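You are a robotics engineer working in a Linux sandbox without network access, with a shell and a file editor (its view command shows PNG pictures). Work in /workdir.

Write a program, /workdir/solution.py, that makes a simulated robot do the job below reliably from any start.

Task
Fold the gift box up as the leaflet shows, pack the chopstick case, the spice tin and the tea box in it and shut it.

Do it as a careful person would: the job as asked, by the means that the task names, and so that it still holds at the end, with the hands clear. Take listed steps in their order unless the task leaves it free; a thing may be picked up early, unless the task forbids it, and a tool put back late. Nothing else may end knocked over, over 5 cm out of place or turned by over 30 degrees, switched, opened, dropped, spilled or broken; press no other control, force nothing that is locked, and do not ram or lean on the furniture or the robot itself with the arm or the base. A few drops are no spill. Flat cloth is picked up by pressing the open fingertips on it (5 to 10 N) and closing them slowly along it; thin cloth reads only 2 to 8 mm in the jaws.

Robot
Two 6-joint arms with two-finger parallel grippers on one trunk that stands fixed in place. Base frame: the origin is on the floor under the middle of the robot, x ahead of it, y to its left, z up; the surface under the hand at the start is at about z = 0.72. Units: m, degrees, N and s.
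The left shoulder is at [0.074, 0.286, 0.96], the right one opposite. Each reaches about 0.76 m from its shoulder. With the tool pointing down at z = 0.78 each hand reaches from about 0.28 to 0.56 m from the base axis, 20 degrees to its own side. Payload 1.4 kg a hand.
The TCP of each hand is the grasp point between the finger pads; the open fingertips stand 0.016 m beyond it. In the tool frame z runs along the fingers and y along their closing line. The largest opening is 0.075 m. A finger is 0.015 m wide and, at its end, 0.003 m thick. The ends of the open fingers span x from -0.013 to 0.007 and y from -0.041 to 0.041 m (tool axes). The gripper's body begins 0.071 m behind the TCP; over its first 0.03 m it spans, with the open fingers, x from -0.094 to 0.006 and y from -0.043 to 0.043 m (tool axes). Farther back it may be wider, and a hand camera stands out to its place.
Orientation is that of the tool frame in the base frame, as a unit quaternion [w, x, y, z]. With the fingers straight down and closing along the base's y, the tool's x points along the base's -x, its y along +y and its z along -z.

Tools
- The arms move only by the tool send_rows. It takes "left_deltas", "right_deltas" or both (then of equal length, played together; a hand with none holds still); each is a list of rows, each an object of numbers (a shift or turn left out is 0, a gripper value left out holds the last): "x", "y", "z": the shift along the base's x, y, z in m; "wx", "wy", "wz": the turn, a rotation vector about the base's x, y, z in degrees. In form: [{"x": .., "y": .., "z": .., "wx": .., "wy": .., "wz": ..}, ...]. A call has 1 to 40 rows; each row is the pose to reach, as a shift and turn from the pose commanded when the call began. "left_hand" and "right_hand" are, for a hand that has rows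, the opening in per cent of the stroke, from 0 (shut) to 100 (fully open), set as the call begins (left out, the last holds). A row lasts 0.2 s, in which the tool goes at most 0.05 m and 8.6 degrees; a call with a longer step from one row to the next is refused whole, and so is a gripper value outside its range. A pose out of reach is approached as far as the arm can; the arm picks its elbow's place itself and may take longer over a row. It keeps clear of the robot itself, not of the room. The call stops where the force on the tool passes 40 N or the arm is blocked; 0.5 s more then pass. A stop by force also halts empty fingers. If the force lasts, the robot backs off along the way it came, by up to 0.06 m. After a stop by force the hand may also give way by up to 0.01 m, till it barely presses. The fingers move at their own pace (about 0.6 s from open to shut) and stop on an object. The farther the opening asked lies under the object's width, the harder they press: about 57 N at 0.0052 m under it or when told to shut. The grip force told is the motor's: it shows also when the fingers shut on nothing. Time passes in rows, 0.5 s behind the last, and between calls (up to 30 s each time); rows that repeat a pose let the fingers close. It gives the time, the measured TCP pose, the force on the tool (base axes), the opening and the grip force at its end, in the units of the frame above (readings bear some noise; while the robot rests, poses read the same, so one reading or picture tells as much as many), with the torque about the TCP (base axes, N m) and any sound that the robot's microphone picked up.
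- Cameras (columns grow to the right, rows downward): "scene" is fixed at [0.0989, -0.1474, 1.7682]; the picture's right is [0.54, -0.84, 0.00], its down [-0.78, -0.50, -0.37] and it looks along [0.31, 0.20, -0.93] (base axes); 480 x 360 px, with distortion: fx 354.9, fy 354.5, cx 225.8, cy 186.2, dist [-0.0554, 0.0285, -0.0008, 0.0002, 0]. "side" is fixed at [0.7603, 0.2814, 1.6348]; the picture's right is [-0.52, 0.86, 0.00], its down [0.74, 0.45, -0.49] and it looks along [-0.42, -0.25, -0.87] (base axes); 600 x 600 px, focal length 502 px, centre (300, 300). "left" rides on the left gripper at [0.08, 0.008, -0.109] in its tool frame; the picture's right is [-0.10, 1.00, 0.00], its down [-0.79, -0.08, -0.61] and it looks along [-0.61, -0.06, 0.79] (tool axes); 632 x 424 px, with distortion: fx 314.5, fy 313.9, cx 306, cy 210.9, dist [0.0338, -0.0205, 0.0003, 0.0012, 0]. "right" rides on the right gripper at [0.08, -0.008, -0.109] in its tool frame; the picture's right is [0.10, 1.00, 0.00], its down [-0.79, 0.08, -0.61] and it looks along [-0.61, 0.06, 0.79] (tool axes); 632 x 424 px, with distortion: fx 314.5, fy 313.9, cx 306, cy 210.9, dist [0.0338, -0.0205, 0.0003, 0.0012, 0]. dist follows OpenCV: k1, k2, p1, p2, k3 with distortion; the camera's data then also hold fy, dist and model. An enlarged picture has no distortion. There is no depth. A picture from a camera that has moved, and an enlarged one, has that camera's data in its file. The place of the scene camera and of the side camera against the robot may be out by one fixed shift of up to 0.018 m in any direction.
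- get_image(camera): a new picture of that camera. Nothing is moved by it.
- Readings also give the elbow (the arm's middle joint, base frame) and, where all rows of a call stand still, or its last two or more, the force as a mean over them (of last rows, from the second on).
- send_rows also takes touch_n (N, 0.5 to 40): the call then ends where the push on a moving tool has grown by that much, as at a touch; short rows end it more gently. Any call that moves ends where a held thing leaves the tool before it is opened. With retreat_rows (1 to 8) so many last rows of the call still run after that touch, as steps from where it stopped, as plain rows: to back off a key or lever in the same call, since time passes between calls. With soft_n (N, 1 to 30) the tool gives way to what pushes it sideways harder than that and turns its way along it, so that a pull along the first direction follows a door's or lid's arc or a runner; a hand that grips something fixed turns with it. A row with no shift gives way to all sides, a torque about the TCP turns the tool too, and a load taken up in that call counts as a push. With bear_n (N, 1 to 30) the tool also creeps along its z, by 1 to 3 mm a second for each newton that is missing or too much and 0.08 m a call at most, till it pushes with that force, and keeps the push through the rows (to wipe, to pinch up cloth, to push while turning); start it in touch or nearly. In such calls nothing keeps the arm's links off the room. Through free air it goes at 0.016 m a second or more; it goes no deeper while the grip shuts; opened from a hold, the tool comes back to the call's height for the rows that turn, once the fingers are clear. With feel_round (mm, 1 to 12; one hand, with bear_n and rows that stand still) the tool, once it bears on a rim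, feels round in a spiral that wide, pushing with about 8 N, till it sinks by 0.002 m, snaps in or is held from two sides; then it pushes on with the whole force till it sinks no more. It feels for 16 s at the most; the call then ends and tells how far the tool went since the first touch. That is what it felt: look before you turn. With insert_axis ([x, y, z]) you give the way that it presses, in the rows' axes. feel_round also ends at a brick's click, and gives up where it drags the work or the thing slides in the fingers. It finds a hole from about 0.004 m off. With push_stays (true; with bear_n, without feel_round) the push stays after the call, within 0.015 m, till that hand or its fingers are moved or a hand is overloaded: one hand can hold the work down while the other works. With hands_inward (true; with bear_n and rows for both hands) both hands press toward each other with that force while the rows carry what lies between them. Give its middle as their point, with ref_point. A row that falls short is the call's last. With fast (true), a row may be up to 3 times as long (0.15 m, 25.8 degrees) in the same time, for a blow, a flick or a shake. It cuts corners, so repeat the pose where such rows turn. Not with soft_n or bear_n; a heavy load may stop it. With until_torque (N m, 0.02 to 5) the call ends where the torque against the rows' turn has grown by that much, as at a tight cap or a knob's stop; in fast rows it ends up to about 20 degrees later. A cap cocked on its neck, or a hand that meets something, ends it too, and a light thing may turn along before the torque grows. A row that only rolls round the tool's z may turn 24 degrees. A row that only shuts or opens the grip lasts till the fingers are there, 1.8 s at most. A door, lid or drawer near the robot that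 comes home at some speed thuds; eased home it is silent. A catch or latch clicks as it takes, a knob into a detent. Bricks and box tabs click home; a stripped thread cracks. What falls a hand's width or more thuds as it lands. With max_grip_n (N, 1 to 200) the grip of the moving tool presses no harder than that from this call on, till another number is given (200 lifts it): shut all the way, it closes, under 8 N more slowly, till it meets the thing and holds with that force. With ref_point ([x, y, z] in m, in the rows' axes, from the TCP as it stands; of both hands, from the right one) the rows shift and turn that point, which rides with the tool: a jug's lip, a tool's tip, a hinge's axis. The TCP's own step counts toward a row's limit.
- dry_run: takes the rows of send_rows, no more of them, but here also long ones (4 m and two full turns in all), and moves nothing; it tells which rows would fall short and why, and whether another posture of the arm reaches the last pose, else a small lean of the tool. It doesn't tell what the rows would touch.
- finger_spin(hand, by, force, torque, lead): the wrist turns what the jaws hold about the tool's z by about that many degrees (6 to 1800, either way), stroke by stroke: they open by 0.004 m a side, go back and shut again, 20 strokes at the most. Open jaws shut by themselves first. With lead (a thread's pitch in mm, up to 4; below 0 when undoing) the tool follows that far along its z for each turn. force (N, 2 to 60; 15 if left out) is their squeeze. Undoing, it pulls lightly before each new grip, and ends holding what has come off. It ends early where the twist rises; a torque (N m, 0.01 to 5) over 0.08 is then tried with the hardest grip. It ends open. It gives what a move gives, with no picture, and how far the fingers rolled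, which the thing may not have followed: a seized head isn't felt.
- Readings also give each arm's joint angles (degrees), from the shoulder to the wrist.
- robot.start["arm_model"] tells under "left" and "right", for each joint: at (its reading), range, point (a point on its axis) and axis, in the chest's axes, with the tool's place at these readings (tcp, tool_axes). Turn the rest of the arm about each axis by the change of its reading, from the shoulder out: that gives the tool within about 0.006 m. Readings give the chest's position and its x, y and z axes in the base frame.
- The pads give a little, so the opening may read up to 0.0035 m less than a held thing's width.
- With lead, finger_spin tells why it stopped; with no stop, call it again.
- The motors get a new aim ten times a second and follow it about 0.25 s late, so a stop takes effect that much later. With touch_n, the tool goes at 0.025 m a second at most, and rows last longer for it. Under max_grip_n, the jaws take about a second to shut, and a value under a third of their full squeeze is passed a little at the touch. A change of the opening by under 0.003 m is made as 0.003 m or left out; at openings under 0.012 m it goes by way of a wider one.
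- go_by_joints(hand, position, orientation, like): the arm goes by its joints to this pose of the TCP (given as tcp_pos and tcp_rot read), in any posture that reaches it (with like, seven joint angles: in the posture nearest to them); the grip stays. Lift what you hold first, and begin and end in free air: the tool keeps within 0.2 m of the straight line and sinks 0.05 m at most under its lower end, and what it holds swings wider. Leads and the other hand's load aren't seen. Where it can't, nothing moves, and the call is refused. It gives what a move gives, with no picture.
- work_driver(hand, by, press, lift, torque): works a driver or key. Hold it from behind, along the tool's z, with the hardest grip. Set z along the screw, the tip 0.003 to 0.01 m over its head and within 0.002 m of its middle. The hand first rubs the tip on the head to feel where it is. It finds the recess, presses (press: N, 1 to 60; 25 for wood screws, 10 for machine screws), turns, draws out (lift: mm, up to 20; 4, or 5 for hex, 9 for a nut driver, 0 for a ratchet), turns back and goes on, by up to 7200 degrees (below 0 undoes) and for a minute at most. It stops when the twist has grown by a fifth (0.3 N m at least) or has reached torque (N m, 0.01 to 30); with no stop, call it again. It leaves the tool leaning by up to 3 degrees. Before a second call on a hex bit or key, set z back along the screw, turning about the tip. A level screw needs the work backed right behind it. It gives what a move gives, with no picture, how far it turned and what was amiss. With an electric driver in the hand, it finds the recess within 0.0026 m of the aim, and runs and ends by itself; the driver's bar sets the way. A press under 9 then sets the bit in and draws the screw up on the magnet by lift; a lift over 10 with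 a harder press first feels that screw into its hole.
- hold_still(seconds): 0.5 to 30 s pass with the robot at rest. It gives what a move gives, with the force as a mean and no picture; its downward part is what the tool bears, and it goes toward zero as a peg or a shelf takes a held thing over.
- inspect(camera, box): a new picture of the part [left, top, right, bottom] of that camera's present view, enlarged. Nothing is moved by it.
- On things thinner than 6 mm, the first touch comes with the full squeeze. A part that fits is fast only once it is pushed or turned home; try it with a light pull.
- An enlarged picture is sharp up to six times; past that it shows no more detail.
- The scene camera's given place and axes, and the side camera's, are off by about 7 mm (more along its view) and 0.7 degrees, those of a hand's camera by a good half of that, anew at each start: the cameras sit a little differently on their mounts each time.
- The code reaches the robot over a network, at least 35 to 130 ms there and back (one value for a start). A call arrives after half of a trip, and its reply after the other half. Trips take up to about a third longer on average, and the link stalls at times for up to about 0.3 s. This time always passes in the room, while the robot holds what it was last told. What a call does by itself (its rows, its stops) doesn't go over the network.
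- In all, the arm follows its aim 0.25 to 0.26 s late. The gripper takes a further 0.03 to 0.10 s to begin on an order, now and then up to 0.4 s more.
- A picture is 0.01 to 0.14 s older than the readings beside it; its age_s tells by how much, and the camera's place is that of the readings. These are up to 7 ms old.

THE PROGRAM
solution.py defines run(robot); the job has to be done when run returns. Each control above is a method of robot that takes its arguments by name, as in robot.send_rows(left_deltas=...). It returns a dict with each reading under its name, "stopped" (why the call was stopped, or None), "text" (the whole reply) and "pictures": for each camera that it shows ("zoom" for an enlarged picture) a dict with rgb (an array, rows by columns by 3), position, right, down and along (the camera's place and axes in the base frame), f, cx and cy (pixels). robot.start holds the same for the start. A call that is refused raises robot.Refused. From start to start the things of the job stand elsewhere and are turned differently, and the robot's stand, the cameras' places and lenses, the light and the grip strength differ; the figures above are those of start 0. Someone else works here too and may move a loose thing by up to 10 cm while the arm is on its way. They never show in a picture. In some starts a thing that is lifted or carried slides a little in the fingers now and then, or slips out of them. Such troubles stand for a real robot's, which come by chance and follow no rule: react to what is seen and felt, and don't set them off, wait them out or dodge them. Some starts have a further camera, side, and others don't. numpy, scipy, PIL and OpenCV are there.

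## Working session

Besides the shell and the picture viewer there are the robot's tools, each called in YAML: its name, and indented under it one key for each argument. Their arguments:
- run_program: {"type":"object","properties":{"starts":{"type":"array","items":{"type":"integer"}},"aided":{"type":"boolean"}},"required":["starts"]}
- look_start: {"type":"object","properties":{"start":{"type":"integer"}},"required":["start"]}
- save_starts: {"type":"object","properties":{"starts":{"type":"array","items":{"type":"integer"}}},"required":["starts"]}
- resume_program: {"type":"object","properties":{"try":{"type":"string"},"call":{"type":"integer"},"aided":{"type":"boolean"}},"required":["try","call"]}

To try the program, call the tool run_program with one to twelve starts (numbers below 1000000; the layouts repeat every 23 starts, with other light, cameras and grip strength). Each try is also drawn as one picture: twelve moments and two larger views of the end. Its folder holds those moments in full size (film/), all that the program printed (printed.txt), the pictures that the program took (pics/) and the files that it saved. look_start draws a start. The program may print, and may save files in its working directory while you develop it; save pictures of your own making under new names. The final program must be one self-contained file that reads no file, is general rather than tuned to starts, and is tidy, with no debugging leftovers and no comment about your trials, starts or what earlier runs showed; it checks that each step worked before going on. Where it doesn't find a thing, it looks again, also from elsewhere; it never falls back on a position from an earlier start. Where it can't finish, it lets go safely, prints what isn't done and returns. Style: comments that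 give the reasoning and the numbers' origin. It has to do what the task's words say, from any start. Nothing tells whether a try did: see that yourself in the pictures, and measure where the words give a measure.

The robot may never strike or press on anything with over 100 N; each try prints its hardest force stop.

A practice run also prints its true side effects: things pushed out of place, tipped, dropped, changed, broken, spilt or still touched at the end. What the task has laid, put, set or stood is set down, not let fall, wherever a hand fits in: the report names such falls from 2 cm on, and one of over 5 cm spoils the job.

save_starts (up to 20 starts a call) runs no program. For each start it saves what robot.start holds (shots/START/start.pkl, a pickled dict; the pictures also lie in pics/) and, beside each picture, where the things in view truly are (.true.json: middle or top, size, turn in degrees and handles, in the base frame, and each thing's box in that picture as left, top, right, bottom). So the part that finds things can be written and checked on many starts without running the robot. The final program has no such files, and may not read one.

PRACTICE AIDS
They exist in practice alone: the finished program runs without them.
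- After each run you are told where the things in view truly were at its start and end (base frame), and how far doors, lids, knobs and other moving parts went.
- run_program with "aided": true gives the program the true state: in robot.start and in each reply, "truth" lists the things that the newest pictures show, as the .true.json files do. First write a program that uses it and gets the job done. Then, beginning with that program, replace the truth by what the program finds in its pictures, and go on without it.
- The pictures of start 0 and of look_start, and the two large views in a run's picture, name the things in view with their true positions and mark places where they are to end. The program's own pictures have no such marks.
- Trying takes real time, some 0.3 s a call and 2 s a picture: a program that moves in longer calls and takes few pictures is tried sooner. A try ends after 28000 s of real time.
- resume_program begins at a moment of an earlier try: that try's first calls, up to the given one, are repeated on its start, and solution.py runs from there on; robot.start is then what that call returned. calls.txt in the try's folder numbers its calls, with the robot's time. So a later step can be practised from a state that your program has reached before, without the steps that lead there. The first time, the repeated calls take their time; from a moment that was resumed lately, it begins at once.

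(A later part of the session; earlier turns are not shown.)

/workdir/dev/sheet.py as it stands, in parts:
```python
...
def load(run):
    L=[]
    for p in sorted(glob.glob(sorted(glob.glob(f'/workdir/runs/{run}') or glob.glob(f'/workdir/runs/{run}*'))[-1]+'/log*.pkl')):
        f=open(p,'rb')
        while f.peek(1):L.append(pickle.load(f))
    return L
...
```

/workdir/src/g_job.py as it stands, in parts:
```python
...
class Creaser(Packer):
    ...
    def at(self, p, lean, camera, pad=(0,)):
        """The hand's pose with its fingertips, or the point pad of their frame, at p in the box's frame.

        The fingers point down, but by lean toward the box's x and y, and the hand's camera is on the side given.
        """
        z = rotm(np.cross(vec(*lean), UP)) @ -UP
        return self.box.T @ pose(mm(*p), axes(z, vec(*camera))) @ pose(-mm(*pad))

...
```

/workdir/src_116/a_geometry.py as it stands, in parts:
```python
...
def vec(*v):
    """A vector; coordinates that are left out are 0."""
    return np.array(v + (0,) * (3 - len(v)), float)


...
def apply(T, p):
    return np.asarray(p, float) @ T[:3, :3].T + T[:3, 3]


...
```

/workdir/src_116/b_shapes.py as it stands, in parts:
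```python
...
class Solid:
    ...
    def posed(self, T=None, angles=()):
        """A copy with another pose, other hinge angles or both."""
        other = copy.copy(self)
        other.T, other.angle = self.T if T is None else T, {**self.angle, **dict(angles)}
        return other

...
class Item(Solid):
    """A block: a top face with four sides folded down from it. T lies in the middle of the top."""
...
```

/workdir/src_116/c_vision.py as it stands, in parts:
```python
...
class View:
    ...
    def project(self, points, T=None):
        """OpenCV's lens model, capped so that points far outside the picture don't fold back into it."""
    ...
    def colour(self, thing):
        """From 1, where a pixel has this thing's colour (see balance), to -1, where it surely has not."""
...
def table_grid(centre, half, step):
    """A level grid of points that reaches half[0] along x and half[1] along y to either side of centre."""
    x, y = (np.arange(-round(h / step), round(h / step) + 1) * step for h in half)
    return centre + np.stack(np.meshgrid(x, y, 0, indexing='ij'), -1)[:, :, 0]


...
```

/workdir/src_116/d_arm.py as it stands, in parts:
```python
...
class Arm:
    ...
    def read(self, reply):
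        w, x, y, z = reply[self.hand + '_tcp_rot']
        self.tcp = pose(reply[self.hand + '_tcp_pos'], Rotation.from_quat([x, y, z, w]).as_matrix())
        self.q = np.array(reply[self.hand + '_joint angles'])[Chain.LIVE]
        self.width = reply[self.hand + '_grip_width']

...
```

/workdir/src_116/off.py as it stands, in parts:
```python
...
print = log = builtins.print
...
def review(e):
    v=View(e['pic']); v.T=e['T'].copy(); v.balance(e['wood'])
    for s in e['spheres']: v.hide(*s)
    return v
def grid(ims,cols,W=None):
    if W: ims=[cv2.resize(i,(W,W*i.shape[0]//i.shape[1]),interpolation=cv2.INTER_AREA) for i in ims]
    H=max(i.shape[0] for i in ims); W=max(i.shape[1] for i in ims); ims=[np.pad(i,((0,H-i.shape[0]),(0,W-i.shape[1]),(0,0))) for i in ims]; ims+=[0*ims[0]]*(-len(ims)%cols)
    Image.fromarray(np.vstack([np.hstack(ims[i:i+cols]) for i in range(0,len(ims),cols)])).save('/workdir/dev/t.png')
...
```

run_program:
  starts: [1013,1014,1015,1016,1017,1018,1019,1026,1027,1028,1034,1053]
  aided: true

```text
start 1013: the program ran to its end; ended at 1059 s after 473 calls; force stops 0; side effects: none; picture: runs/123_start1013/film.png
truly, at the start (base frame, m): gift box middle [0.495, -0.05, 0.721], turned 31.0 degrees; chopstick case middle [0.486, 0.221, 0.728], turned -20.0 degrees; gift box inside top [0.493, -0.046, 0.722], turned 31.0 degrees; spice tin middle [0.547, -0.363, 0.729], turned -9.0 degrees; tea box middle [0.386, -0.374, 0.729], turned -160.0 degrees; gift box left lid wing middle [0.314, 0.044, 0.721], turned to 0.0 degrees (shut 90.0, open 0.0); gift box left back ear middle [0.354, -0.036, 0.721], turned to 0.0 degrees (shut 90.0, open 0.0); gift box left inner wall middle [0.334, -0.147, 0.721], turned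 to 0.0 degrees (shut 90.0, open 0.0); gift box lid middle [0.405, 0.098, 0.721], turned to -0.0 degrees (shut 90.0, open 0.0); gift box left wall top middle [0.362, -0.13, 0.721], turned to 0.0 degrees (shut 90.0, open 0.0); gift box tuck flap middle [0.362, 0.169, 0.721], turned to -0.0 degrees (shut 90.0, open 0.0); gift box left front ear middle [0.442, -0.182, 0.721], turned to -0.0 degrees (shut 90.0, open 0.0); gift box left outer wall middle [0.39, -0.113, 0.721], turned to -0.0 degrees (shut 90.0, open 0.0); gift box back wall middle [0.449, 0.025, 0.721], turned to -0.0 degrees (shut 90.0, open 0.0); gift box right lid wing middle [0.495, 0.154, 0.721], turned to 0.0 degrees (shut 90.0, open 0.0); gift box front wall middle [0.54, -0.124, 0.721], turned to 0.0 degrees (shut 90.0, open 0.0)
truly, at the end (base frame, m): gift box middle [0.395, -0.007, 0.721], turned -99.0 degrees; chopstick case middle [0.401, -0.008, 0.748], turned -100.0 degrees; gift box inside top [0.399, -0.007, 0.722], turned -99.0 degrees; spice tin middle [0.401, 0.023, 0.731], turned -8.0 degrees; tea box middle [0.391, -0.039, 0.731], turned 171.0 degrees
truly, parts that move: gift box left lid wing turns from 90 (shut) to 0 (open) degrees: 0 at the start, 0 to 166.5 on the way, 91.9 at the end; gift box left back ear turns from 90 (shut) to 0 (open) degrees: 0 at the start, -6.4 to 154.9 on the way, 89.5 at the end; gift box left inner wall turns from 90 (shut) to 0 (open) degrees: 0 at the start, 0 to 107.6 on the way, 90.6 at the end; gift box lid turns from 90 (shut) to 0 (open) degrees: -0 at the start, -26.8 to 91.5 on the way, 91.5 at the end; gift box left wall top turns from 90 (shut) to 0 (open) degrees: 0 at the start, 0 to 103.8 on the way, 89.5 at the end; gift box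 tuck flap turns from 90 (shut) to 0 (open) degrees: -0 at the start, -0 to 116.6 on the way, 88.1 at the end; gift box left front ear turns from 90 (shut) to 0 (open) degrees: -0 at the start, -18.3 to 166.8 on the way, 89.5 at the end; gift box left outer wall turns from 90 (shut) to 0 (open) degrees: -0 at the start, -0 to 90.4 on the way, 89.6 at the end

start 1014: the program ran to its end; ended at 1141 s after 483 calls; force stops 0; side effects: none; picture: runs/123_start1014/film.png
truly, at the start (base frame, m): gift box middle [0.433, -0.024, 0.721], turned -174.0 degrees; chopstick case middle [0.48, 0.209, 0.728], turned 40.0 degrees; gift box inside top [0.433, -0.028, 0.722], turned -174.0 degrees; spice tin middle [0.451, -0.385, 0.729], turned -95.0 degrees; tea box middle [0.365, -0.458, 0.729], turned 43.0 degrees; gift box right lid wing middle [0.348, -0.209, 0.721], turned to 0.0 degrees (shut 90.0, open 0.0); gift box tuck flap middle [0.462, -0.278, 0.721], turned to -0.0 degrees (shut 90.0, open 0.0); gift box lid middle [0.453, -0.196, 0.721], turned to -0.0 degrees (shut 90.0, open 0.0); gift box right back ear middle [0.33, -0.122, 0.721], turned to 0.0 degrees (shut 90.0, open 0.0); gift box back wall middle [0.443, -0.111, 0.721], turned to -0.0 degrees (shut 90.0, open 0.0); gift box right wall top middle [0.279, -0.042, 0.721], turned to 0.0 degrees (shut 90.0, open 0.0); gift box right outer wall middle [0.312, -0.038, 0.721], turned to -0.0 degrees (shut 90.0, open 0.0); gift box right inner wall middle [0.246, -0.045, 0.721], turned to 0.0 degrees (shut 90.0, open 0.0); gift box left lid wing middle [0.558, -0.185, 0.721], turned to 0.0 degrees (shut 90.0, open 0.0); gift box left back ear middle [0.555, -0.096, 0.721],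 turned to 0.0 degrees (shut 90.0, open 0.0); gift box front wall middle [0.423, 0.062, 0.721], turned to 0.0 degrees (shut 90.0, open 0.0)
truly, at the end (base frame, m): gift box middle [0.404, 0.0, 0.721], turned -84.0 degrees; chopstick case middle [0.412, -0.007, 0.748], turned -86.0 degrees; gift box inside top [0.408, 0.0, 0.722], turned -84.0 degrees; spice tin middle [0.404, 0.03, 0.731], turned 7.0 degrees; tea box middle [0.408, -0.033, 0.731], turned 5.0 degrees
truly, parts that move: gift box right lid wing turns from 90 (shut) to 0 (open) degrees: 0 at the start, 0 to 171.8 on the way, 94.9 at the end; gift box tuck flap turns from 90 (shut) to 0 (open) degrees: -0 at the start, -0 to 119.1 on the way, 88.1 at the end; gift box lid turns from 90 (shut) to 0 (open) degrees: -0 at the start, -20.3 to 91.5 on the way, 91.5 at the end; gift box right back ear turns from 90 (shut) to 0 (open) degrees: 0 at the start, -2.1 to 155.6 on the way, 89.5 at the end; gift box back wall turns from 90 (shut) to 0 (open) degrees: -0 at the start, -0 to 139.1 on the way, 90.7 at the end; gift box right wall top turns from 90 (shut) to 0 (open) degrees: 0 at the start, 0 to 103.7 on the way, 88 at the end; gift box right outer wall turns from 90 (shut) to 0 (open) degrees: -0 at the start, -0 to 90.4 on the way, 89.6 at the end; gift box right inner wall turns from 90 (shut) to 0 (open) degrees: 0 at the start, 0 to 106 on the way, 92 at the end

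start 1015: the program ran to its end; ended at 1234 s after 538 calls; force stops 0; side effects: none; picture: runs/123_start1015/film.png
truly, at the start (base frame, m): gift box middle [0.449, 0.077, 0.721], turned -137.0 degrees; chopstick case middle [0.574, 0.401, 0.728], turned -34.0 degrees; gift box inside top [0.451, 0.074, 0.722], turned -137.0 degrees; spice tin middle [0.441, -0.386, 0.729], turned 38.0 degrees; tea box middle [0.389, -0.174, 0.729], turned -84.0 degrees; gift box right front ear middle [0.308, 0.064, 0.721], turned to -0.0 degrees (shut 90.0, open 0.0); gift box front wall middle [0.39, 0.141, 0.721], turned to 0.0 degrees (shut 90.0, open 0.0); gift box right inner wall middle [0.31, -0.05, 0.721], turned to 0.0 degrees (shut 90.0, open 0.0); gift box right wall top middle [0.334, -0.028, 0.721], turned to 0.0 degrees (shut 90.0, open 0.0); gift box right outer wall middle [0.359, -0.005, 0.721], turned to -0.0 degrees (shut 90.0, open 0.0); gift box right back ear middle [0.423, -0.062, 0.721], turned to 0.0 degrees (shut 90.0, open 0.0); gift box left front ear middle [0.474, 0.217, 0.721], turned to -0.0 degrees (shut 90.0, open 0.0); gift box right lid wing middle [0.489, -0.123, 0.721], turned to 0.0 degrees (shut 90.0, open 0.0); gift box back wall middle [0.508, 0.013, 0.721], turned to -0.0 degrees (shut 90.0, open 0.0); gift box left outer wall middle [0.539, 0.16, 0.721], turned to -0.0 degrees (shut 90.0, open 0.0); gift box left wall top middle [0.563, 0.182, 0.721], turned to 0.0 degrees (shut 90.0, open 0.0)
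truly, at the end (base frame, m): gift box middle [0.406, -0.006, 0.721], turned -98.0 degrees; chopstick case middle [0.414, -0.007, 0.748], turned -97.0 degrees; gift box inside top [0.41, -0.007, 0.722], turned -98.0 degrees; spice tin middle [0.413, 0.023, 0.731], turned -9.0 degrees; tea box middle [0.405, -0.039, 0.731], turned 172.0 degrees
truly, parts that move: gift box right front ear turns from 90 (shut) to 0 (open) degrees: -0 at the start, -17.7 to 165.6 on the way, 89.5 at the end; gift box front wall turns from 90 (shut) to 0 (open) degrees: 0 at the start, 0 to 148.6 on the way, 89.4 at the end; gift box right inner wall turns from 90 (shut) to 0 (open) degrees: 0 at the start, 0 to 107.8 on the way, 92.5 at the end; gift box right wall top turns from 90 (shut) to 0 (open) degrees: 0 at the start, 0 to 103.9 on the way, 87.6 at the end; gift box right outer wall turns from 90 (shut) to 0 (open) degrees: -0 at the start, -0.1 to 90.4 on the way, 89.6 at the end; gift box right back ear turns from 90 (shut) to 0 (open) degrees: 0 at the start, -3.7 to 156.6 on the way, 89.5 at the end; gift box left front ear turns from 90 (shut) to 0 (open) degrees: -0 at the start, -17.7 to 166.7 on the way, 89.5 at the end; gift box right lid wing turns from 90 (shut) to 0 (open) degrees: 0 at the start, 0 to 167.9 on the way, 93.2 at the end

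start 1016: the program ran to its end; ended at 1378 s after 599 calls; force stops 0; side effects: none; picture: runs/123_start1016/film.png
truly, at the start (base frame, m): gift box middle [0.332, 0.069, 0.721], turned -90.0 degrees; chopstick case middle [0.431, 0.337, 0.728], turned 170.0 degrees; gift box inside top [0.336, 0.069, 0.722], turned -90.0 degrees; spice tin middle [0.288, -0.252, 0.729], turned 9.0 degrees; tea box middle [0.471, -0.228, 0.729], turned 17.0 degrees; gift box right inner wall middle [0.332, -0.119, 0.721], turned to 0.0 degrees (shut 90.0, open 0.0); gift box right wall top middle [0.332, -0.087, 0.721], turned to 0.0 degrees (shut 90.0, open 0.0); gift box right outer wall middle [0.332, -0.053, 0.721], turned to -0.0 degrees (shut 90.0, open 0.0); gift box front wall middle [0.246, 0.069, 0.721], turned to 0.0 degrees (shut 90.0, open 0.0); gift box left outer wall middle [0.333, 0.191, 0.721], turned to -0.0 degrees (shut 90.0, open 0.0); gift box left front ear middle [0.247, 0.182, 0.721], turned to -0.0 degrees (shut 90.0, open 0.0); gift box right back ear middle [0.417, -0.045, 0.721], turned to 0.0 degrees (shut 90.0, open 0.0); gift box left wall top middle [0.333, 0.224, 0.721], turned to 0.0 degrees (shut 90.0, open 0.0); gift box right front ear middle [0.247, -0.044, 0.721], turned to -0.0 degrees (shut 90.0, open 0.0); gift box back wall middle [0.419, 0.068, 0.721], turned to -0.0 degrees (shut 90.0, open 0.0); gift box left back ear middle [0.418, 0.182, 0.721], turned to 0.0 degrees (shut 90.0, open 0.0)
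truly, at the end (base frame, m): gift box middle [0.4, -0.004, 0.721], turned -89.0 degrees; chopstick case middle [0.406, -0.001, 0.748], turned 92.0 degrees; gift box inside top [0.404, -0.004, 0.722], turned -89.0 degrees; spice tin middle [0.398, 0.027, 0.731], turned 1.0 degrees; tea box middle [0.404, -0.036, 0.731], turned 1.0 degrees
truly, parts that move: gift box right inner wall turns from 90 (shut) to 0 (open) degrees: 0 at the start, 0 to 106.5 on the way, 91.7 at the end; gift box right wall top turns from 90 (shut) to 0 (open) degrees: 0 at the start, 0 to 103.3 on the way, 88.4 at the end; gift box right outer wall turns from 90 (shut) to 0 (open) degrees: -0 at the start, -0.2 to 90.4 on the way, 89.6 at the end; gift box front wall turns from 90 (shut) to 0 (open) degrees: 0 at the start, 0 to 150.2 on the way, 89.4 at the end; gift box left outer wall turns from 90 (shut) to 0 (open) degrees: -0 at the start, -0 to 90.4 on the way, 89.6 at the end; gift box left front ear turns from 90 (shut) to 0 (open) degrees: -0 at the start, -22.3 to 167.6 on the way, 89.5 at the end; gift box right back ear turns from 90 (shut) to 0 (open) degrees: 0 at the start, -4.5 to 157.8 on the way, 89.5 at the end; gift box left wall top turns from 90 (shut) to 0 (open) degrees: 0 at the start, 0 to 103.4 on the way, 88.2 at the end

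start 1017: the program ran to its end; ended at 1050 s after 464 calls; force stops 0; side effects: none; picture: runs/123_start1017/film.png
truly, at the start (base frame, m): gift box middle [0.355, -0.066, 0.721], turned -177.0 degrees; chopstick case middle [0.447, 0.12, 0.728], turned 0.0 degrees; gift box inside top [0.356, -0.07, 0.722], turned -177.0 degrees; spice tin middle [0.294, -0.393, 0.729], turned -86.0 degrees; tea box middle [0.413, -0.488, 0.729], turned 20.0 degrees; gift box right front ear middle [0.238, 0.014, 0.721], turned to -0.0 degrees (shut 90.0, open 0.0); gift box front wall middle [0.351, 0.021, 0.721], turned to 0.0 degrees (shut 90.0, open 0.0); gift box right outer wall middle [0.233, -0.072, 0.721], turned to -0.0 degrees (shut 90.0, open 0.0); gift box right wall top middle [0.2, -0.074, 0.721], turned to -0.0 degrees (shut 90.0, open 0.0); gift box right inner wall middle [0.167, -0.075, 0.721], turned to -0.0 degrees (shut 90.0, open 0.0); gift box right lid wing middle [0.258, -0.245, 0.721], turned to 0.0 degrees (shut 90.0, open 0.0); gift box right back ear middle [0.246, -0.157, 0.721], turned to 0.0 degrees (shut 90.0, open 0.0); gift box lid middle [0.364, -0.239, 0.721], turned to -0.0 degrees (shut 90.0, open 0.0); gift box tuck flap middle [0.368, -0.321, 0.721], turned to -0.0 degrees (shut 90.0, open 0.0); gift box back wall middle [0.36, -0.153, 0.721], turned to -0.0 degrees (shut 90.0, open 0.0); gift box left front ear middle [0.464, 0.025, 0.721], turned to -0.0 degrees (shut 90.0, open 0.0)
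truly, at the end (base frame, m): gift box middle [0.407, 0.002, 0.721], turned -89.0 degrees; chopstick case middle [0.454, 0.369, 0.728], turned -2.0 degrees; gift box inside top [0.411, 0.002, 0.722], turned -89.0 degrees; spice tin middle [0.412, 0.032, 0.731], turned 0.0 degrees; tea box middle [0.413, -0.488, 0.729], turned 20.0 degrees
truly, parts that move: gift box right front ear turns from 90 (shut) to 0 (open) degrees: -0 at the start, -14.8 to 166.4 on the way, 89.5 at the end; gift box front wall turns from 90 (shut) to 0 (open) degrees: 0 at the start, 0 to 148 on the way, 89.1 at the end; gift box right outer wall turns from 90 (shut) to 0 (open) degrees: -0 at the start, -0 to 90.4 on the way, 89.6 at the end; gift box right wall top turns from 90 (shut) to 0 (open) degrees: -0 at the start, -0 to 103.6 on the way, 88 at the end; gift box right inner wall turns from 90 (shut) to 0 (open) degrees: -0 at the start, -0 to 105.9 on the way, 92.3 at the end; gift box right lid wing turns from 90 (shut) to 0 (open) degrees: 0 at the start, 0 to 1.2 on the way, 1.1 at the end; gift box right back ear turns from 90 (shut) to 0 (open) degrees: 0 at the start, -3.7 to 160.6 on the way, 89.5 at the end; gift box lid turns from 90 (shut) to 0 (open) degrees: -0 at the start, -22.7 to 9.5 on the way, -9 at the end

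start 1018: the program ran to its end; ended at 1280 s after 550 calls; force stops 0; side effects: none; picture: runs/123_start1018/film.png
truly, at the start (base frame, m): gift box middle [0.535, 0.062, 0.721], turned 64.0 degrees; chopstick case middle [0.534, 0.348, 0.728], turned -128.0 degrees; gift box inside top [0.531, 0.063, 0.722], turned 64.0 degrees; spice tin middle [0.404, -0.322, 0.729], turned 117.0 degrees; tea box middle [0.478, -0.229, 0.729], turned -178.0 degrees; gift box left inner wall middle [0.453, -0.108, 0.721], turned to 0.0 degrees (shut 90.0, open 0.0); gift box left wall top middle [0.467, -0.078, 0.721], turned to 0.0 degrees (shut 90.0, open 0.0); gift box tuck flap middle [0.305, 0.174, 0.721], turned to -0.0 degrees (shut 90.0, open 0.0); gift box left back ear middle [0.409, -0.003, 0.721], turned to 0.0 degrees (shut 90.0, open 0.0); gift box left outer wall middle [0.482, -0.048, 0.721], turned to -0.0 degrees (shut 90.0, open 0.0); gift box lid middle [0.38, 0.137, 0.721], turned to -0.0 degrees (shut 90.0, open 0.0); gift box left lid wing middle [0.332, 0.043, 0.721], turned to 0.0 degrees (shut 90.0, open 0.0); gift box right lid wing middle [0.425, 0.233, 0.721], turned to 0.0 degrees (shut 90.0, open 0.0); gift box left front ear middle [0.562, -0.078, 0.721], turned to -0.0 degrees (shut 90.0, open 0.0); gift box back wall middle [0.457, 0.1, 0.721], turned to -0.0 degrees (shut 90.0, open 0.0); gift box right back ear middle [0.508, 0.201, 0.721], turned to 0.0 degrees (shut 90.0, open 0.0)
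truly, at the end (base frame, m): gift box middle [0.406, -0.001, 0.721], turned -90.0 degrees; chopstick case middle [0.412, 0.002, 0.748], turned 90.0 degrees; gift box inside top [0.41, -0.001, 0.722], turned -90.0 degrees; spice tin middle [0.41, 0.031, 0.731], turned 178.0 degrees; tea box middle [0.41, -0.028, 0.731], turned -179.0 degrees
truly, parts that move: gift box left inner wall turns from 90 (shut) to 0 (open) degrees: 0 at the start, 0 to 103.9 on the way, 92.5 at the end; gift box left wall top turns from 90 (shut) to 0 (open) degrees: 0 at the start, 0 to 103.3 on the way, 87.6 at the end; gift box tuck flap turns from 90 (shut) to 0 (open) degrees: -0 at the start, -0 to 121.8 on the way, 88.1 at the end; gift box left back ear turns from 90 (shut) to 0 (open) degrees: 0 at the start, -4.1 to 153.9 on the way, 89.5 at the end; gift box left outer wall turns from 90 (shut) to 0 (open) degrees: -0 at the start, -0.1 to 90.4 on the way, 89.6 at the end; gift box lid turns from 90 (shut) to 0 (open) degrees: -0 at the start, -23.1 to 91.5 on the way, 91.5 at the end; gift box left lid wing turns from 90 (shut) to 0 (open) degrees: 0 at the start, 0 to 167.1 on the way, 92.3 at the end; gift box right lid wing turns from 90 (shut) to 0 (open) degrees: 0 at the start, -4.5 to 171.3 on the way, 95.3 at the end

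start 1019: the program ran to its end; ended at 1121 s after 503 calls; force stops 0; side effects: none; picture: runs/123_start1019/film.png
truly, at the start (base frame, m): gift box middle [0.429, -0.045, 0.721], turned -125.0 degrees; chopstick case middle [0.494, 0.314, 0.728], turned 161.0 degrees; gift box inside top [0.433, -0.047, 0.722], turned -125.0 degrees; spice tin middle [0.351, -0.319, 0.729], turned 116.0 degrees; tea box middle [0.598, -0.392, 0.729], turned 30.0 degrees; gift box front wall middle [0.358, 0.005, 0.721], turned to 0.0 degrees (shut 90.0, open 0.0); gift box left front ear middle [0.424, 0.097, 0.721], turned to -0.0 degrees (shut 90.0, open 0.0); gift box right inner wall middle [0.321, -0.199, 0.721], turned to 0.0 degrees (shut 90.0, open 0.0); gift box left outer wall middle [0.499, 0.055, 0.721], turned to -0.0 degrees (shut 90.0, open 0.0); gift box right front ear middle [0.294, -0.089, 0.721], turned to -0.0 degrees (shut 90.0, open 0.0); gift box right wall top middle [0.34, -0.172, 0.721], turned to 0.0 degrees (shut 90.0, open 0.0); gift box left wall top middle [0.518, 0.082, 0.721], turned to 0.0 degrees (shut 90.0, open 0.0); gift box right outer wall middle [0.359, -0.145, 0.721], turned to -0.0 degrees (shut 90.0, open 0.0); gift box left inner wall middle [0.537, 0.109, 0.721], turned to 0.0 degrees (shut 90.0, open 0.0); gift box right back ear middle [0.434, -0.186, 0.721], turned to 0.0 degrees (shut 90.0, open 0.0); gift box left back ear middle [0.564, -0.001, 0.721], turned to 0.0 degrees (shut 90.0, open 0.0)
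truly, at the end (base frame, m): gift box middle [0.41, -0.002, 0.721], turned -90.0 degrees; chopstick case middle [0.417, -0.003, 0.748], turned 91.0 degrees; gift box inside top [0.414, -0.002, 0.722], turned -90.0 degrees; tea box middle [0.41, -0.032, 0.731], turned 0.0 degrees
truly, parts that move: gift box front wall turns from 90 (shut) to 0 (open) degrees: 0 at the start, 0 to 149 on the way, 89.4 at the end; gift box left front ear turns from 90 (shut) to 0 (open) degrees: -0 at the start, -18.9 to 168.1 on the way, 89.5 at the end; gift box right inner wall turns from 90 (shut) to 0 (open) degrees: 0 at the start, 0 to 107.8 on the way, 91.9 at the end; gift box left outer wall turns from 90 (shut) to 0 (open) degrees: -0 at the start, -0 to 90.4 on the way, 89.6 at the end; gift box right front ear turns from 90 (shut) to 0 (open) degrees: -0 at the start, -18.9 to 166.8 on the way, 89.5 at the end; gift box right wall top turns from 90 (shut) to 0 (open) degrees: 0 at the start, 0 to 103.6 on the way, 88.2 at the end; gift box left wall top turns from 90 (shut) to 0 (open) degrees: 0 at the start, 0 to 103.8 on the way, 89.2 at the end; gift box right outer wall turns from 90 (shut) to 0 (open) degrees: -0 at the start, -0.1 to 90.4 on the way, 89.6 at the end

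start 1026: the program ran to its end; ended at 1149 s after 501 calls; force stops 0; side effects: none; picture: runs/123_start1026/film.png
truly, at the start (base frame, m): gift box middle [0.49, 0.027, 0.721], turned 40.0 degrees; chopstick case middle [0.591, 0.422, 0.728], turned 3.0 degrees; gift box inside top [0.487, 0.03, 0.722], turned 40.0 degrees; spice tin middle [0.582, -0.237, 0.729], turned -108.0 degrees; tea box middle [0.685, -0.31, 0.729], turned 72.0 degrees; gift box lid middle [0.378, 0.159, 0.721], turned to -0.0 degrees (shut 90.0, open 0.0); gift box tuck flap middle [0.325, 0.222, 0.721], turned to -0.0 degrees (shut 90.0, open 0.0); gift box left lid wing middle [0.296, 0.092, 0.721], turned to 0.0 degrees (shut 90.0, open 0.0); gift box back wall middle [0.433, 0.094, 0.721], turned to -0.0 degrees (shut 90.0, open 0.0); gift box right lid wing middle [0.458, 0.228, 0.721], turned to 0.0 degrees (shut 90.0, open 0.0); gift box left back ear middle [0.348, 0.019, 0.721], turned to 0.0 degrees (shut 90.0, open 0.0); gift box right back ear middle [0.521, 0.165, 0.721], turned to 0.0 degrees (shut 90.0, open 0.0); gift box left outer wall middle [0.396, -0.052, 0.721], turned to -0.0 degrees (shut 90.0, open 0.0); gift box right outer wall middle [0.583, 0.105, 0.721], turned to -0.0 degrees (shut 90.0, open 0.0); gift box left wall top middle [0.371, -0.073, 0.721], turned to -0.0 degrees (shut 90.0, open 0.0); gift box right wall top middle [0.608, 0.127, 0.721], turned to -0.0 degrees (shut 90.0, open 0.0)
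truly, at the end (base frame, m): gift box middle [0.405, -0.003, 0.721], turned -91.0 degrees; chopstick case middle [0.412, -0.001, 0.748], turned -90.0 degrees; gift box inside top [0.409, -0.003, 0.722], turned -91.0 degrees; spice tin middle [0.404, 0.028, 0.731], turned 179.0 degrees; tea box middle [0.405, -0.033, 0.731], turned -2.0 degrees
truly, parts that move: gift box lid turns from 90 (shut) to 0 (open) degrees: -0 at the start, -22.6 to 91.5 on the way, 91.5 at the end; gift box tuck flap turns from 90 (shut) to 0 (open) degrees: -0 at the start, -0 to 120.4 on the way, 88.1 at the end; gift box left lid wing turns from 90 (shut) to 0 (open) degrees: 0 at the start, 0 to 168.1 on the way, 92.4 at the end; gift box back wall turns from 90 (shut) to 0 (open) degrees: -0 at the start, -0 to 140.8 on the way, 90.7 at the end; gift box right lid wing turns from 90 (shut) to 0 (open) degrees: 0 at the start, -4.5 to 169.1 on the way, 92.8 at the end; gift box left back ear turns from 90 (shut) to 0 (open) degrees: 0 at the start, -3.9 to 154.4 on the way, 89.5 at the end; gift box right back ear turns from 90 (shut) to 0 (open) degrees: 0 at the start, -3.9 to 159.5 on the way, 89.5 at the end; gift box left outer wall turns from 90 (shut) to 0 (open) degrees: -0 at the start, -0.8 to 90.4 on the way, 89.6 at the end

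start 1027: the program ran to its end; ended at 1215 s after 515 calls; force stops 0; side effects: none; picture: runs/123_start1027/film.png
truly, at the start (base frame, m): gift box middle [0.475, -0.102, 0.721], turned 91.0 degrees; chopstick case middle [0.307, 0.097, 0.728], turned -177.0 degrees; gift box inside top [0.471, -0.102, 0.722], turned 91.0 degrees; spice tin middle [0.384, -0.432, 0.729], turned -134.0 degrees; tea box middle [0.539, -0.422, 0.729], turned -163.0 degrees; gift box right lid wing middle [0.299, 0.0, 0.721], turned to 0.0 degrees (shut 90.0, open 0.0); gift box right back ear middle [0.387, 0.009, 0.721], turned to 0.0 degrees (shut 90.0, open 0.0); gift box lid middle [0.303, -0.106, 0.721], turned to -0.0 degrees (shut 90.0, open 0.0); gift box tuck flap middle [0.22, -0.108, 0.721], turned to -0.0 degrees (shut 90.0, open 0.0); gift box back wall middle [0.388, -0.104, 0.721], turned to -0.0 degrees (shut 90.0, open 0.0); gift box right wall top middle [0.472, 0.053, 0.721], turned to 0.0 degrees (shut 90.0, open 0.0); gift box right outer wall middle [0.473, 0.02, 0.721], turned to -0.0 degrees (shut 90.0, open 0.0); gift box right inner wall middle [0.471, 0.086, 0.721], turned to 0.0 degrees (shut 90.0, open 0.0); gift box left lid wing middle [0.304, -0.212, 0.721], turned to 0.0 degrees (shut 90.0, open 0.0); gift box left back ear middle [0.393, -0.217, 0.721], turned to 0.0 degrees (shut 90.0, open 0.0); gift box left wall top middle [0.479, -0.257, 0.721], turned to 0.0 degrees (shut 90.0, open 0.0)
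truly, at the end (base frame, m): gift box middle [0.42, 0.001, 0.721], turned -90.0 degrees; chopstick case middle [0.429, 0.002, 0.748], turned 91.0 degrees; gift box inside top [0.424, 0.001, 0.722], turned -90.0 degrees; spice tin middle [0.423, 0.031, 0.731], turned 179.0 degrees; tea box middle [0.422, -0.032, 0.731], turned 180.0 degrees
truly, parts that move: gift box right lid wing turns from 90 (shut) to 0 (open) degrees: 0 at the start, 0 to 169.9 on the way, 93.9 at the end; gift box right back ear turns from 90 (shut) to 0 (open) degrees: 0 at the start, -5.6 to 158.5 on the way, 89.5 at the end; gift box lid turns from 90 (shut) to 0 (open) degrees: -0 at the start, -24.5 to 91.5 on the way, 91.5 at the end; gift box tuck flap turns from 90 (shut) to 0 (open) degrees: -0 at the start, -0 to 121.8 on the way, 88.1 at the end; gift box back wall turns from 90 (shut) to 0 (open) degrees: -0 at the start, -0 to 142.1 on the way, 90.7 at the end; gift box right wall top turns from 90 (shut) to 0 (open) degrees: 0 at the start, -0.2 to 103.7 on the way, 87.1 at the end; gift box right outer wall turns from 90 (shut) to 0 (open) degrees: -0 at the start, -0 to 90.4 on the way, 89.6 at the end; gift box right inner wall turns from 90 (shut) to 0 (open) degrees: 0 at the start, -0.3 to 104.7 on the way, 92.9 at the end

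start 1028: the program ran to its end; ended at 1131 s after 501 calls; force stops 0; side effects: none; picture: runs/123_start1028/film.png
truly, at the start (base frame, m): gift box middle [0.444, -0.075, 0.721], turned 44.0 degrees; chopstick case middle [0.449, 0.325, 0.728], turned -9.0 degrees; gift box inside top [0.441, -0.072, 0.722], turned 44.0 degrees; spice tin middle [0.435, -0.403, 0.729], turned -22.0 degrees; tea box middle [0.526, -0.336, 0.729], turned -86.0 degrees; gift box lid middle [0.325, 0.05, 0.721], turned to -0.0 degrees (shut 90.0, open 0.0); gift box tuck flap middle [0.268, 0.11, 0.721], turned to -0.0 degrees (shut 90.0, open 0.0); gift box left lid wing middle [0.248, -0.022, 0.721], turned to 0.0 degrees (shut 90.0, open 0.0); gift box back wall middle [0.384, -0.012, 0.721], turned to -0.0 degrees (shut 90.0, open 0.0); gift box left back ear middle [0.303, -0.091, 0.721], turned to 0.0 degrees (shut 90.0, open 0.0); gift box right lid wing middle [0.401, 0.124, 0.721], turned to 0.0 degrees (shut 90.0, open 0.0); gift box right back ear middle [0.467, 0.065, 0.721], turned to 0.0 degrees (shut 90.0, open 0.0); gift box left outer wall middle [0.356, -0.159, 0.721], turned to -0.0 degrees (shut 90.0, open 0.0); gift box left wall top middle [0.332, -0.182, 0.721], turned to 0.0 degrees (shut 90.0, open 0.0); gift box left inner wall middle [0.308, -0.205, 0.721], turned to 0.0 degrees (shut 90.0, open 0.0); gift box right outer wall middle [0.533, 0.009, 0.721], turned to -0.0 degrees (shut 90.0, open 0.0)
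truly, at the end (base frame, m): gift box middle [0.41, -0.007, 0.721], turned -92.0 degrees; chopstick case middle [0.416, -0.004, 0.748], turned -93.0 degrees; gift box inside top [0.414, -0.007, 0.722], turned -92.0 degrees; tea box middle [0.412, -0.039, 0.731], turned -2.0 degrees
truly, parts that move: gift box lid turns from 90 (shut) to 0 (open) degrees: -0 at the start, -22.5 to 91.5 on the way, 91.5 at the end; gift box tuck flap turns from 90 (shut) to 0 (open) degrees: -0 at the start, -0 to 119.4 on the way, 88.1 at the end; gift box left lid wing turns from 90 (shut) to 0 (open) degrees: 0 at the start, 0 to 168.2 on the way, 93.2 at the end; gift box back wall turns from 90 (shut) to 0 (open) degrees: -0 at the start, -0 to 140.6 on the way, 90.7 at the end; gift box left back ear turns from 90 (shut) to 0 (open) degrees: 0 at the start, -3.6 to 154.7 on the way, 89.5 at the end; gift box right lid wing turns from 90 (shut) to 0 (open) degrees: 0 at the start, -4.2 to 165.9 on the way, 91.7 at the end; gift box right back ear turns from 90 (shut) to 0 (open) degrees: 0 at the start, -3.6 to 162.7 on the way, 89.5 at the end; gift box left outer wall turns from 90 (shut) to 0 (open) degrees: -0 at the start, -0 to 90.4 on the way, 89.6 at the end

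start 1034: the program ran to its end; ended at 1304 s after 588 calls; force stops 0; side effects: none; picture: runs/123_start1034/film.png
truly, at the start (base frame, m): gift box middle [0.404, 0.079, 0.721], turned 179.0 degrees; chopstick case middle [0.383, 0.356, 0.728], turned 117.0 degrees; gift box inside top [0.404, 0.075, 0.722], turned 179.0 degrees; spice tin middle [0.348, -0.298, 0.729], turned 100.0 degrees; tea box middle [0.525, -0.253, 0.729], turned 178.0 degrees; gift box right front ear middle [0.292, 0.166, 0.721], turned to -0.0 degrees (shut 90.0, open 0.0); gift box right outer wall middle [0.282, 0.08, 0.721], turned to -0.0 degrees (shut 90.0, open 0.0); gift box right wall top middle [0.249, 0.081, 0.721], turned to -0.0 degrees (shut 90.0, open 0.0); gift box front wall middle [0.405, 0.165, 0.721], turned to 0.0 degrees (shut 90.0, open 0.0); gift box right inner wall middle [0.216, 0.081, 0.721], turned to -0.0 degrees (shut 90.0, open 0.0); gift box right lid wing middle [0.296, -0.094, 0.721], turned to 0.0 degrees (shut 90.0, open 0.0); gift box right back ear middle [0.29, -0.005, 0.721], turned to 0.0 degrees (shut 90.0, open 0.0); gift box back wall middle [0.403, -0.008, 0.721], turned to -0.0 degrees (shut 90.0, open 0.0); gift box lid middle [0.402, -0.094, 0.721], turned to -0.0 degrees (shut 90.0, open 0.0); gift box left front ear middle [0.518, 0.162, 0.721], turned to -0.0 degrees (shut 90.0, open 0.0); gift box tuck flap middle [0.401, -0.177, 0.721], turned to -0.0 degrees (shut 90.0, open 0.0)
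truly, at the end (base frame, m): gift box middle [0.402, -0.003, 0.721], turned -89.0 degrees; chopstick case middle [0.412, -0.003, 0.748], turned 91.0 degrees; gift box inside top [0.406, -0.003, 0.722], turned -89.0 degrees; spice tin middle [0.405, 0.028, 0.731], turned -179.0 degrees; tea box middle [0.402, -0.035, 0.731], turned -179.0 degrees
truly, parts that move: gift box right front ear turns from 90 (shut) to 0 (open) degrees: -0 at the start, -13.9 to 167.2 on the way, 89.5 at the end; gift box right outer wall turns from 90 (shut) to 0 (open) degrees: -0 at the start, -0 to 90.4 on the way, 89.6 at the end; gift box right wall top turns from 90 (shut) to 0 (open) degrees: -0 at the start, -0 to 103.6 on the way, 87.4 at the end; gift box front wall turns from 90 (shut) to 0 (open) degrees: 0 at the start, 0 to 147.6 on the way, 89.4 at the end; gift box right inner wall turns from 90 (shut) to 0 (open) degrees: -0 at the start, -0 to 106.5 on the way, 92.6 at the end; gift box right lid wing turns from 90 (shut) to 0 (open) degrees: 0 at the start, 0 to 168.3 on the way, 93.3 at the end; gift box right back ear turns from 90 (shut) to 0 (open) degrees: 0 at the start, -3.7 to 161.3 on the way, 89.5 at the end; gift box back wall turns from 90 (shut) to 0 (open) degrees: -0 at the start, -0 to 140.6 on the way, 90.7 at the end

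start 1053: the program ran to its end; ended at 1218 s after 535 calls; force stops 0; side effects: none; picture: runs/123_start1053/film.png
truly, at the start (base frame, m): gift box middle [0.56, -0.128, 0.721], turned 73.0 degrees; chopstick case middle [0.484, 0.2, 0.728], turned -4.0 degrees; gift box inside top [0.556, -0.127, 0.722], turned 73.0 degrees; spice tin middle [0.41, -0.491, 0.729], turned 117.0 degrees; tea box middle [0.38, -0.299, 0.729], turned -9.0 degrees; gift box tuck flap middle [0.315, -0.054, 0.721], turned to -0.0 degrees (shut 90.0, open 0.0); gift box right lid wing middle [0.424, 0.024, 0.721], turned to 0.0 degrees (shut 90.0, open 0.0); gift box lid middle [0.394, -0.078, 0.721], turned to -0.0 degrees (shut 90.0, open 0.0); gift box left lid wing middle [0.362, -0.179, 0.721], turned to 0.0 degrees (shut 90.0, open 0.0); gift box left back ear middle [0.445, -0.211, 0.721], turned to 0.0 degrees (shut 90.0, open 0.0); gift box left inner wall middle [0.505, -0.308, 0.721], turned to 0.0 degrees (shut 90.0, open 0.0); gift box back wall middle [0.476, -0.103, 0.721], turned to -0.0 degrees (shut 90.0, open 0.0); gift box left wall top middle [0.515, -0.276, 0.721], turned to 0.0 degrees (shut 90.0, open 0.0); gift box right back ear middle [0.511, 0.005, 0.721], turned to 0.0 degrees (shut 90.0, open 0.0); gift box left outer wall middle [0.524, -0.245, 0.721], turned to -0.0 degrees (shut 90.0, open 0.0); gift box left front ear middle [0.609, -0.261, 0.721], turned to -0.0 degrees (shut 90.0, open 0.0)
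truly, at the end (base frame, m): gift box middle [0.4, 0.001, 0.721], turned -94.0 degrees; chopstick case middle [0.411, 0.002, 0.748], turned -93.0 degrees; spice tin middle [0.407, 0.031, 0.731], turned 177.0 degrees; tea box middle [0.403, -0.032, 0.731], turned -1.0 degrees
truly, parts that move: gift box tuck flap turns from 90 (shut) to 0 (open) degrees: -0 at the start, -0 to 119 on the way, 88.1 at the end; gift box right lid wing turns from 90 (shut) to 0 (open) degrees: 0 at the start, -5.3 to 168.7 on the way, 93.3 at the end; gift box lid turns from 90 (shut) to 0 (open) degrees: -0 at the start, -27.3 to 91.5 on the way, 91.5 at the end; gift box left lid wing turns from 90 (shut) to 0 (open) degrees: 0 at the start, 0 to 168.3 on the way, 94 at the end; gift box left back ear turns from 90 (shut) to 0 (open) degrees: 0 at the start, -6.4 to 159.1 on the way, 89.5 at the end; gift box left inner wall turns from 90 (shut) to 0 (open) degrees: 0 at the start, 0 to 108.7 on the way, 90.9 at the end; gift box back wall turns from 90 (shut) to 0 (open) degrees: -0 at the start, -0.1 to 143.1 on the way, 90.7 at the end; gift box left wall top turns from 90 (shut) to 0 (open) degrees: 0 at the start, 0 to 103.7 on the way, 89.3 at the end
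```

```bash
cd /workdir; src/s 123 | sed -E 's/(cal|edges|walls|ears|side|pack|tidy|wings|tuck)=[0-9]+ //g' | cut -c1-420; sed -n '/CHECKPOINT sides/,$p' runs/123_start1017/out.txt | head -32 | cut -c1-120
```

```text
1013: sides=309 shut=473 
1014: sides=321 shut=483 
1015: sides=358 shut=538 
1016: sides=436 shut=599 
1017: sides=333 <pack: the spice tin is not to be seen> <pack: the spice tin is not to be seen> <pack: the spice tin is not to be seen> <pack: the spice tin is not to be seen> <pack: the spice tin is not to be seen> <pack: the spice tin is not to be seen> <pack: the spice tin is not to be seen> <[('run', 2002), ('<module>', 1)] AssertionError()> 
1018: sides=386 shut=550 
1019: sides=335 shut=503 
1026: sides=315 shut=501 
1027: sides=352 shut=515 
1028: sides=337 shut=501 
1034: <side: the box has been moved> sides=399 <pack: the tea box has been moved> shut=588 
1053: <edges: the chopstick case has been moved> sides=371 shut=535 
CHECKPOINT sides 333 t=751 04:33:54
#334 spot spice tin 0.73 43 0.64 [-1. 3. -1.]
#337 spot spice tin 0.52 44 0.48 [-1. 2. -1.]
width 43.90
#343 taken R [376 117 31] e[1 0 1] w44
#344 locate 155 0.58 err [0.9 -0.4 0.2] lid 2/-9
slide 20 0.56 [1.7 0.3 -1. ] [0. 0.7 0.1]
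#347 over R [-29 1 81] e[1 -2 -4] w44
#350 put R [-31 3 8] e[-1 -1 -1] w52
#353 locate 162 0.62 err [1.1 -0.4 -0. ]
#354 spot spice tin 0.00 0 0.00 [10. -12. 61.]
#356 spot spice tin 0.00 2 0.18 [-221. 584. -11.]
#359 spot spice tin 0.00 0 0.00 [215. -348. -43.]
#362 spot spice tin 0.00 0 0.00 [285. 340. -53.]
#365 spot spice tin 0.00 0 0.00 [360. 403. 9.]
#368 spot spice tin 0.00 0 0.00 [288. 338. 49.]
pack: the spice tin is not to be seen
#369 locate 158 0.60 err [1.2 -0.5 -0.1]
#370 spot spice tin 0.00 0 0.00 [16. 26. 85.]
#372 spot spice tin 0.00 0 0.00 [148. 591. -79.]
#375 spot spice tin 0.00 0 0.00 [252. -382. 45.]
#378 spot spice tin 0.00 0 0.00 [242. 355. 55.]
#381 spot spice tin 0.00 0 0.00 [360. 327. 17.]
#384 spot spice tin 0.00 0 0.00 [405. 525. 79.]
pack: the spice tin is not to be seen
#385 locate 160 0.62 err [1.2 -0.5 -0.1]
#386 spot spice tin 0.00 0 0.00 [-14. -26. 85.]
#388 spot spice tin 0.00 0 0.00 [255. 347. -39.]
#391 spot spice tin 0.00 0 0.00 [214. -358. 51.]
#394 spot spice tin 0.00 0 0.00 [211. 342. 39.]
#397 spot spice tin 0.00 0 0.00 [336. 354. 17.]
#400 spot spice tin 0.00 0 0.00 [243. -352. 47.]
```

```bash
cd /workdir && cat > /tmp/q.py <<'E'
exec(open('/workdir/src/off.py').read())
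E={e['n']:e for e in load('123_start1017') if e['n'] in (334,354,358,364)}
pickle.dump(E,open('/tmp/e1017.pkl','wb'))
ims=[];maps=[]
for n,e in E.items():
    v=review(e); it=Item('spice tin').posed(e['items']['spice tin']); ims.append(cv2.resize(e['pic']['rgb'],(380,270))); maps.append(cv2.resize(np.dstack([(v.colour(it)*127+128).astype('u1')]*3),(380,270)))
    px=v.project(apply(it.T,table_grid(vec(0),(.03,.018),.002))).reshape(-1,2)
    print(n,e['cam'],e['wood'],[np.percentile(v.at(m,px),[10,50,90]).round(3).tolist() for m in (v.tint,v.warmth)],[np.median(v.at(v.rgb[...,i],px)).round() for i in range(3)])
grid(ims+maps,len(ims))
E
python3 /tmp/q.py
```

```text
334 scene [122.4  83.4  47.1] [[0.017, 0.092, 0.096], [0.759, 0.863, 0.876]] [np.float32(174.0), np.float32(120.0), np.float32(10.0)]
354 scene [122.4  83.4  47.1] [[0.004, 0.052, 0.126], [-0.274, 0.613, 0.715]] [np.float32(35.0), np.float32(42.0), np.float32(8.0)]
358 left [200.  146.1  94. ] [[-0.005, 0.023, 0.081], [0.205, 0.316, 0.563]] [np.float32(55.0), np.float32(47.0), np.float32(32.0)]
364 left [200.  146.1  94. ] [[0.0, 0.0, 0.0], [0.0, 0.0, 0.0]] [np.float32(0.0), np.float32(0.0), np.float32(0.0)]
```

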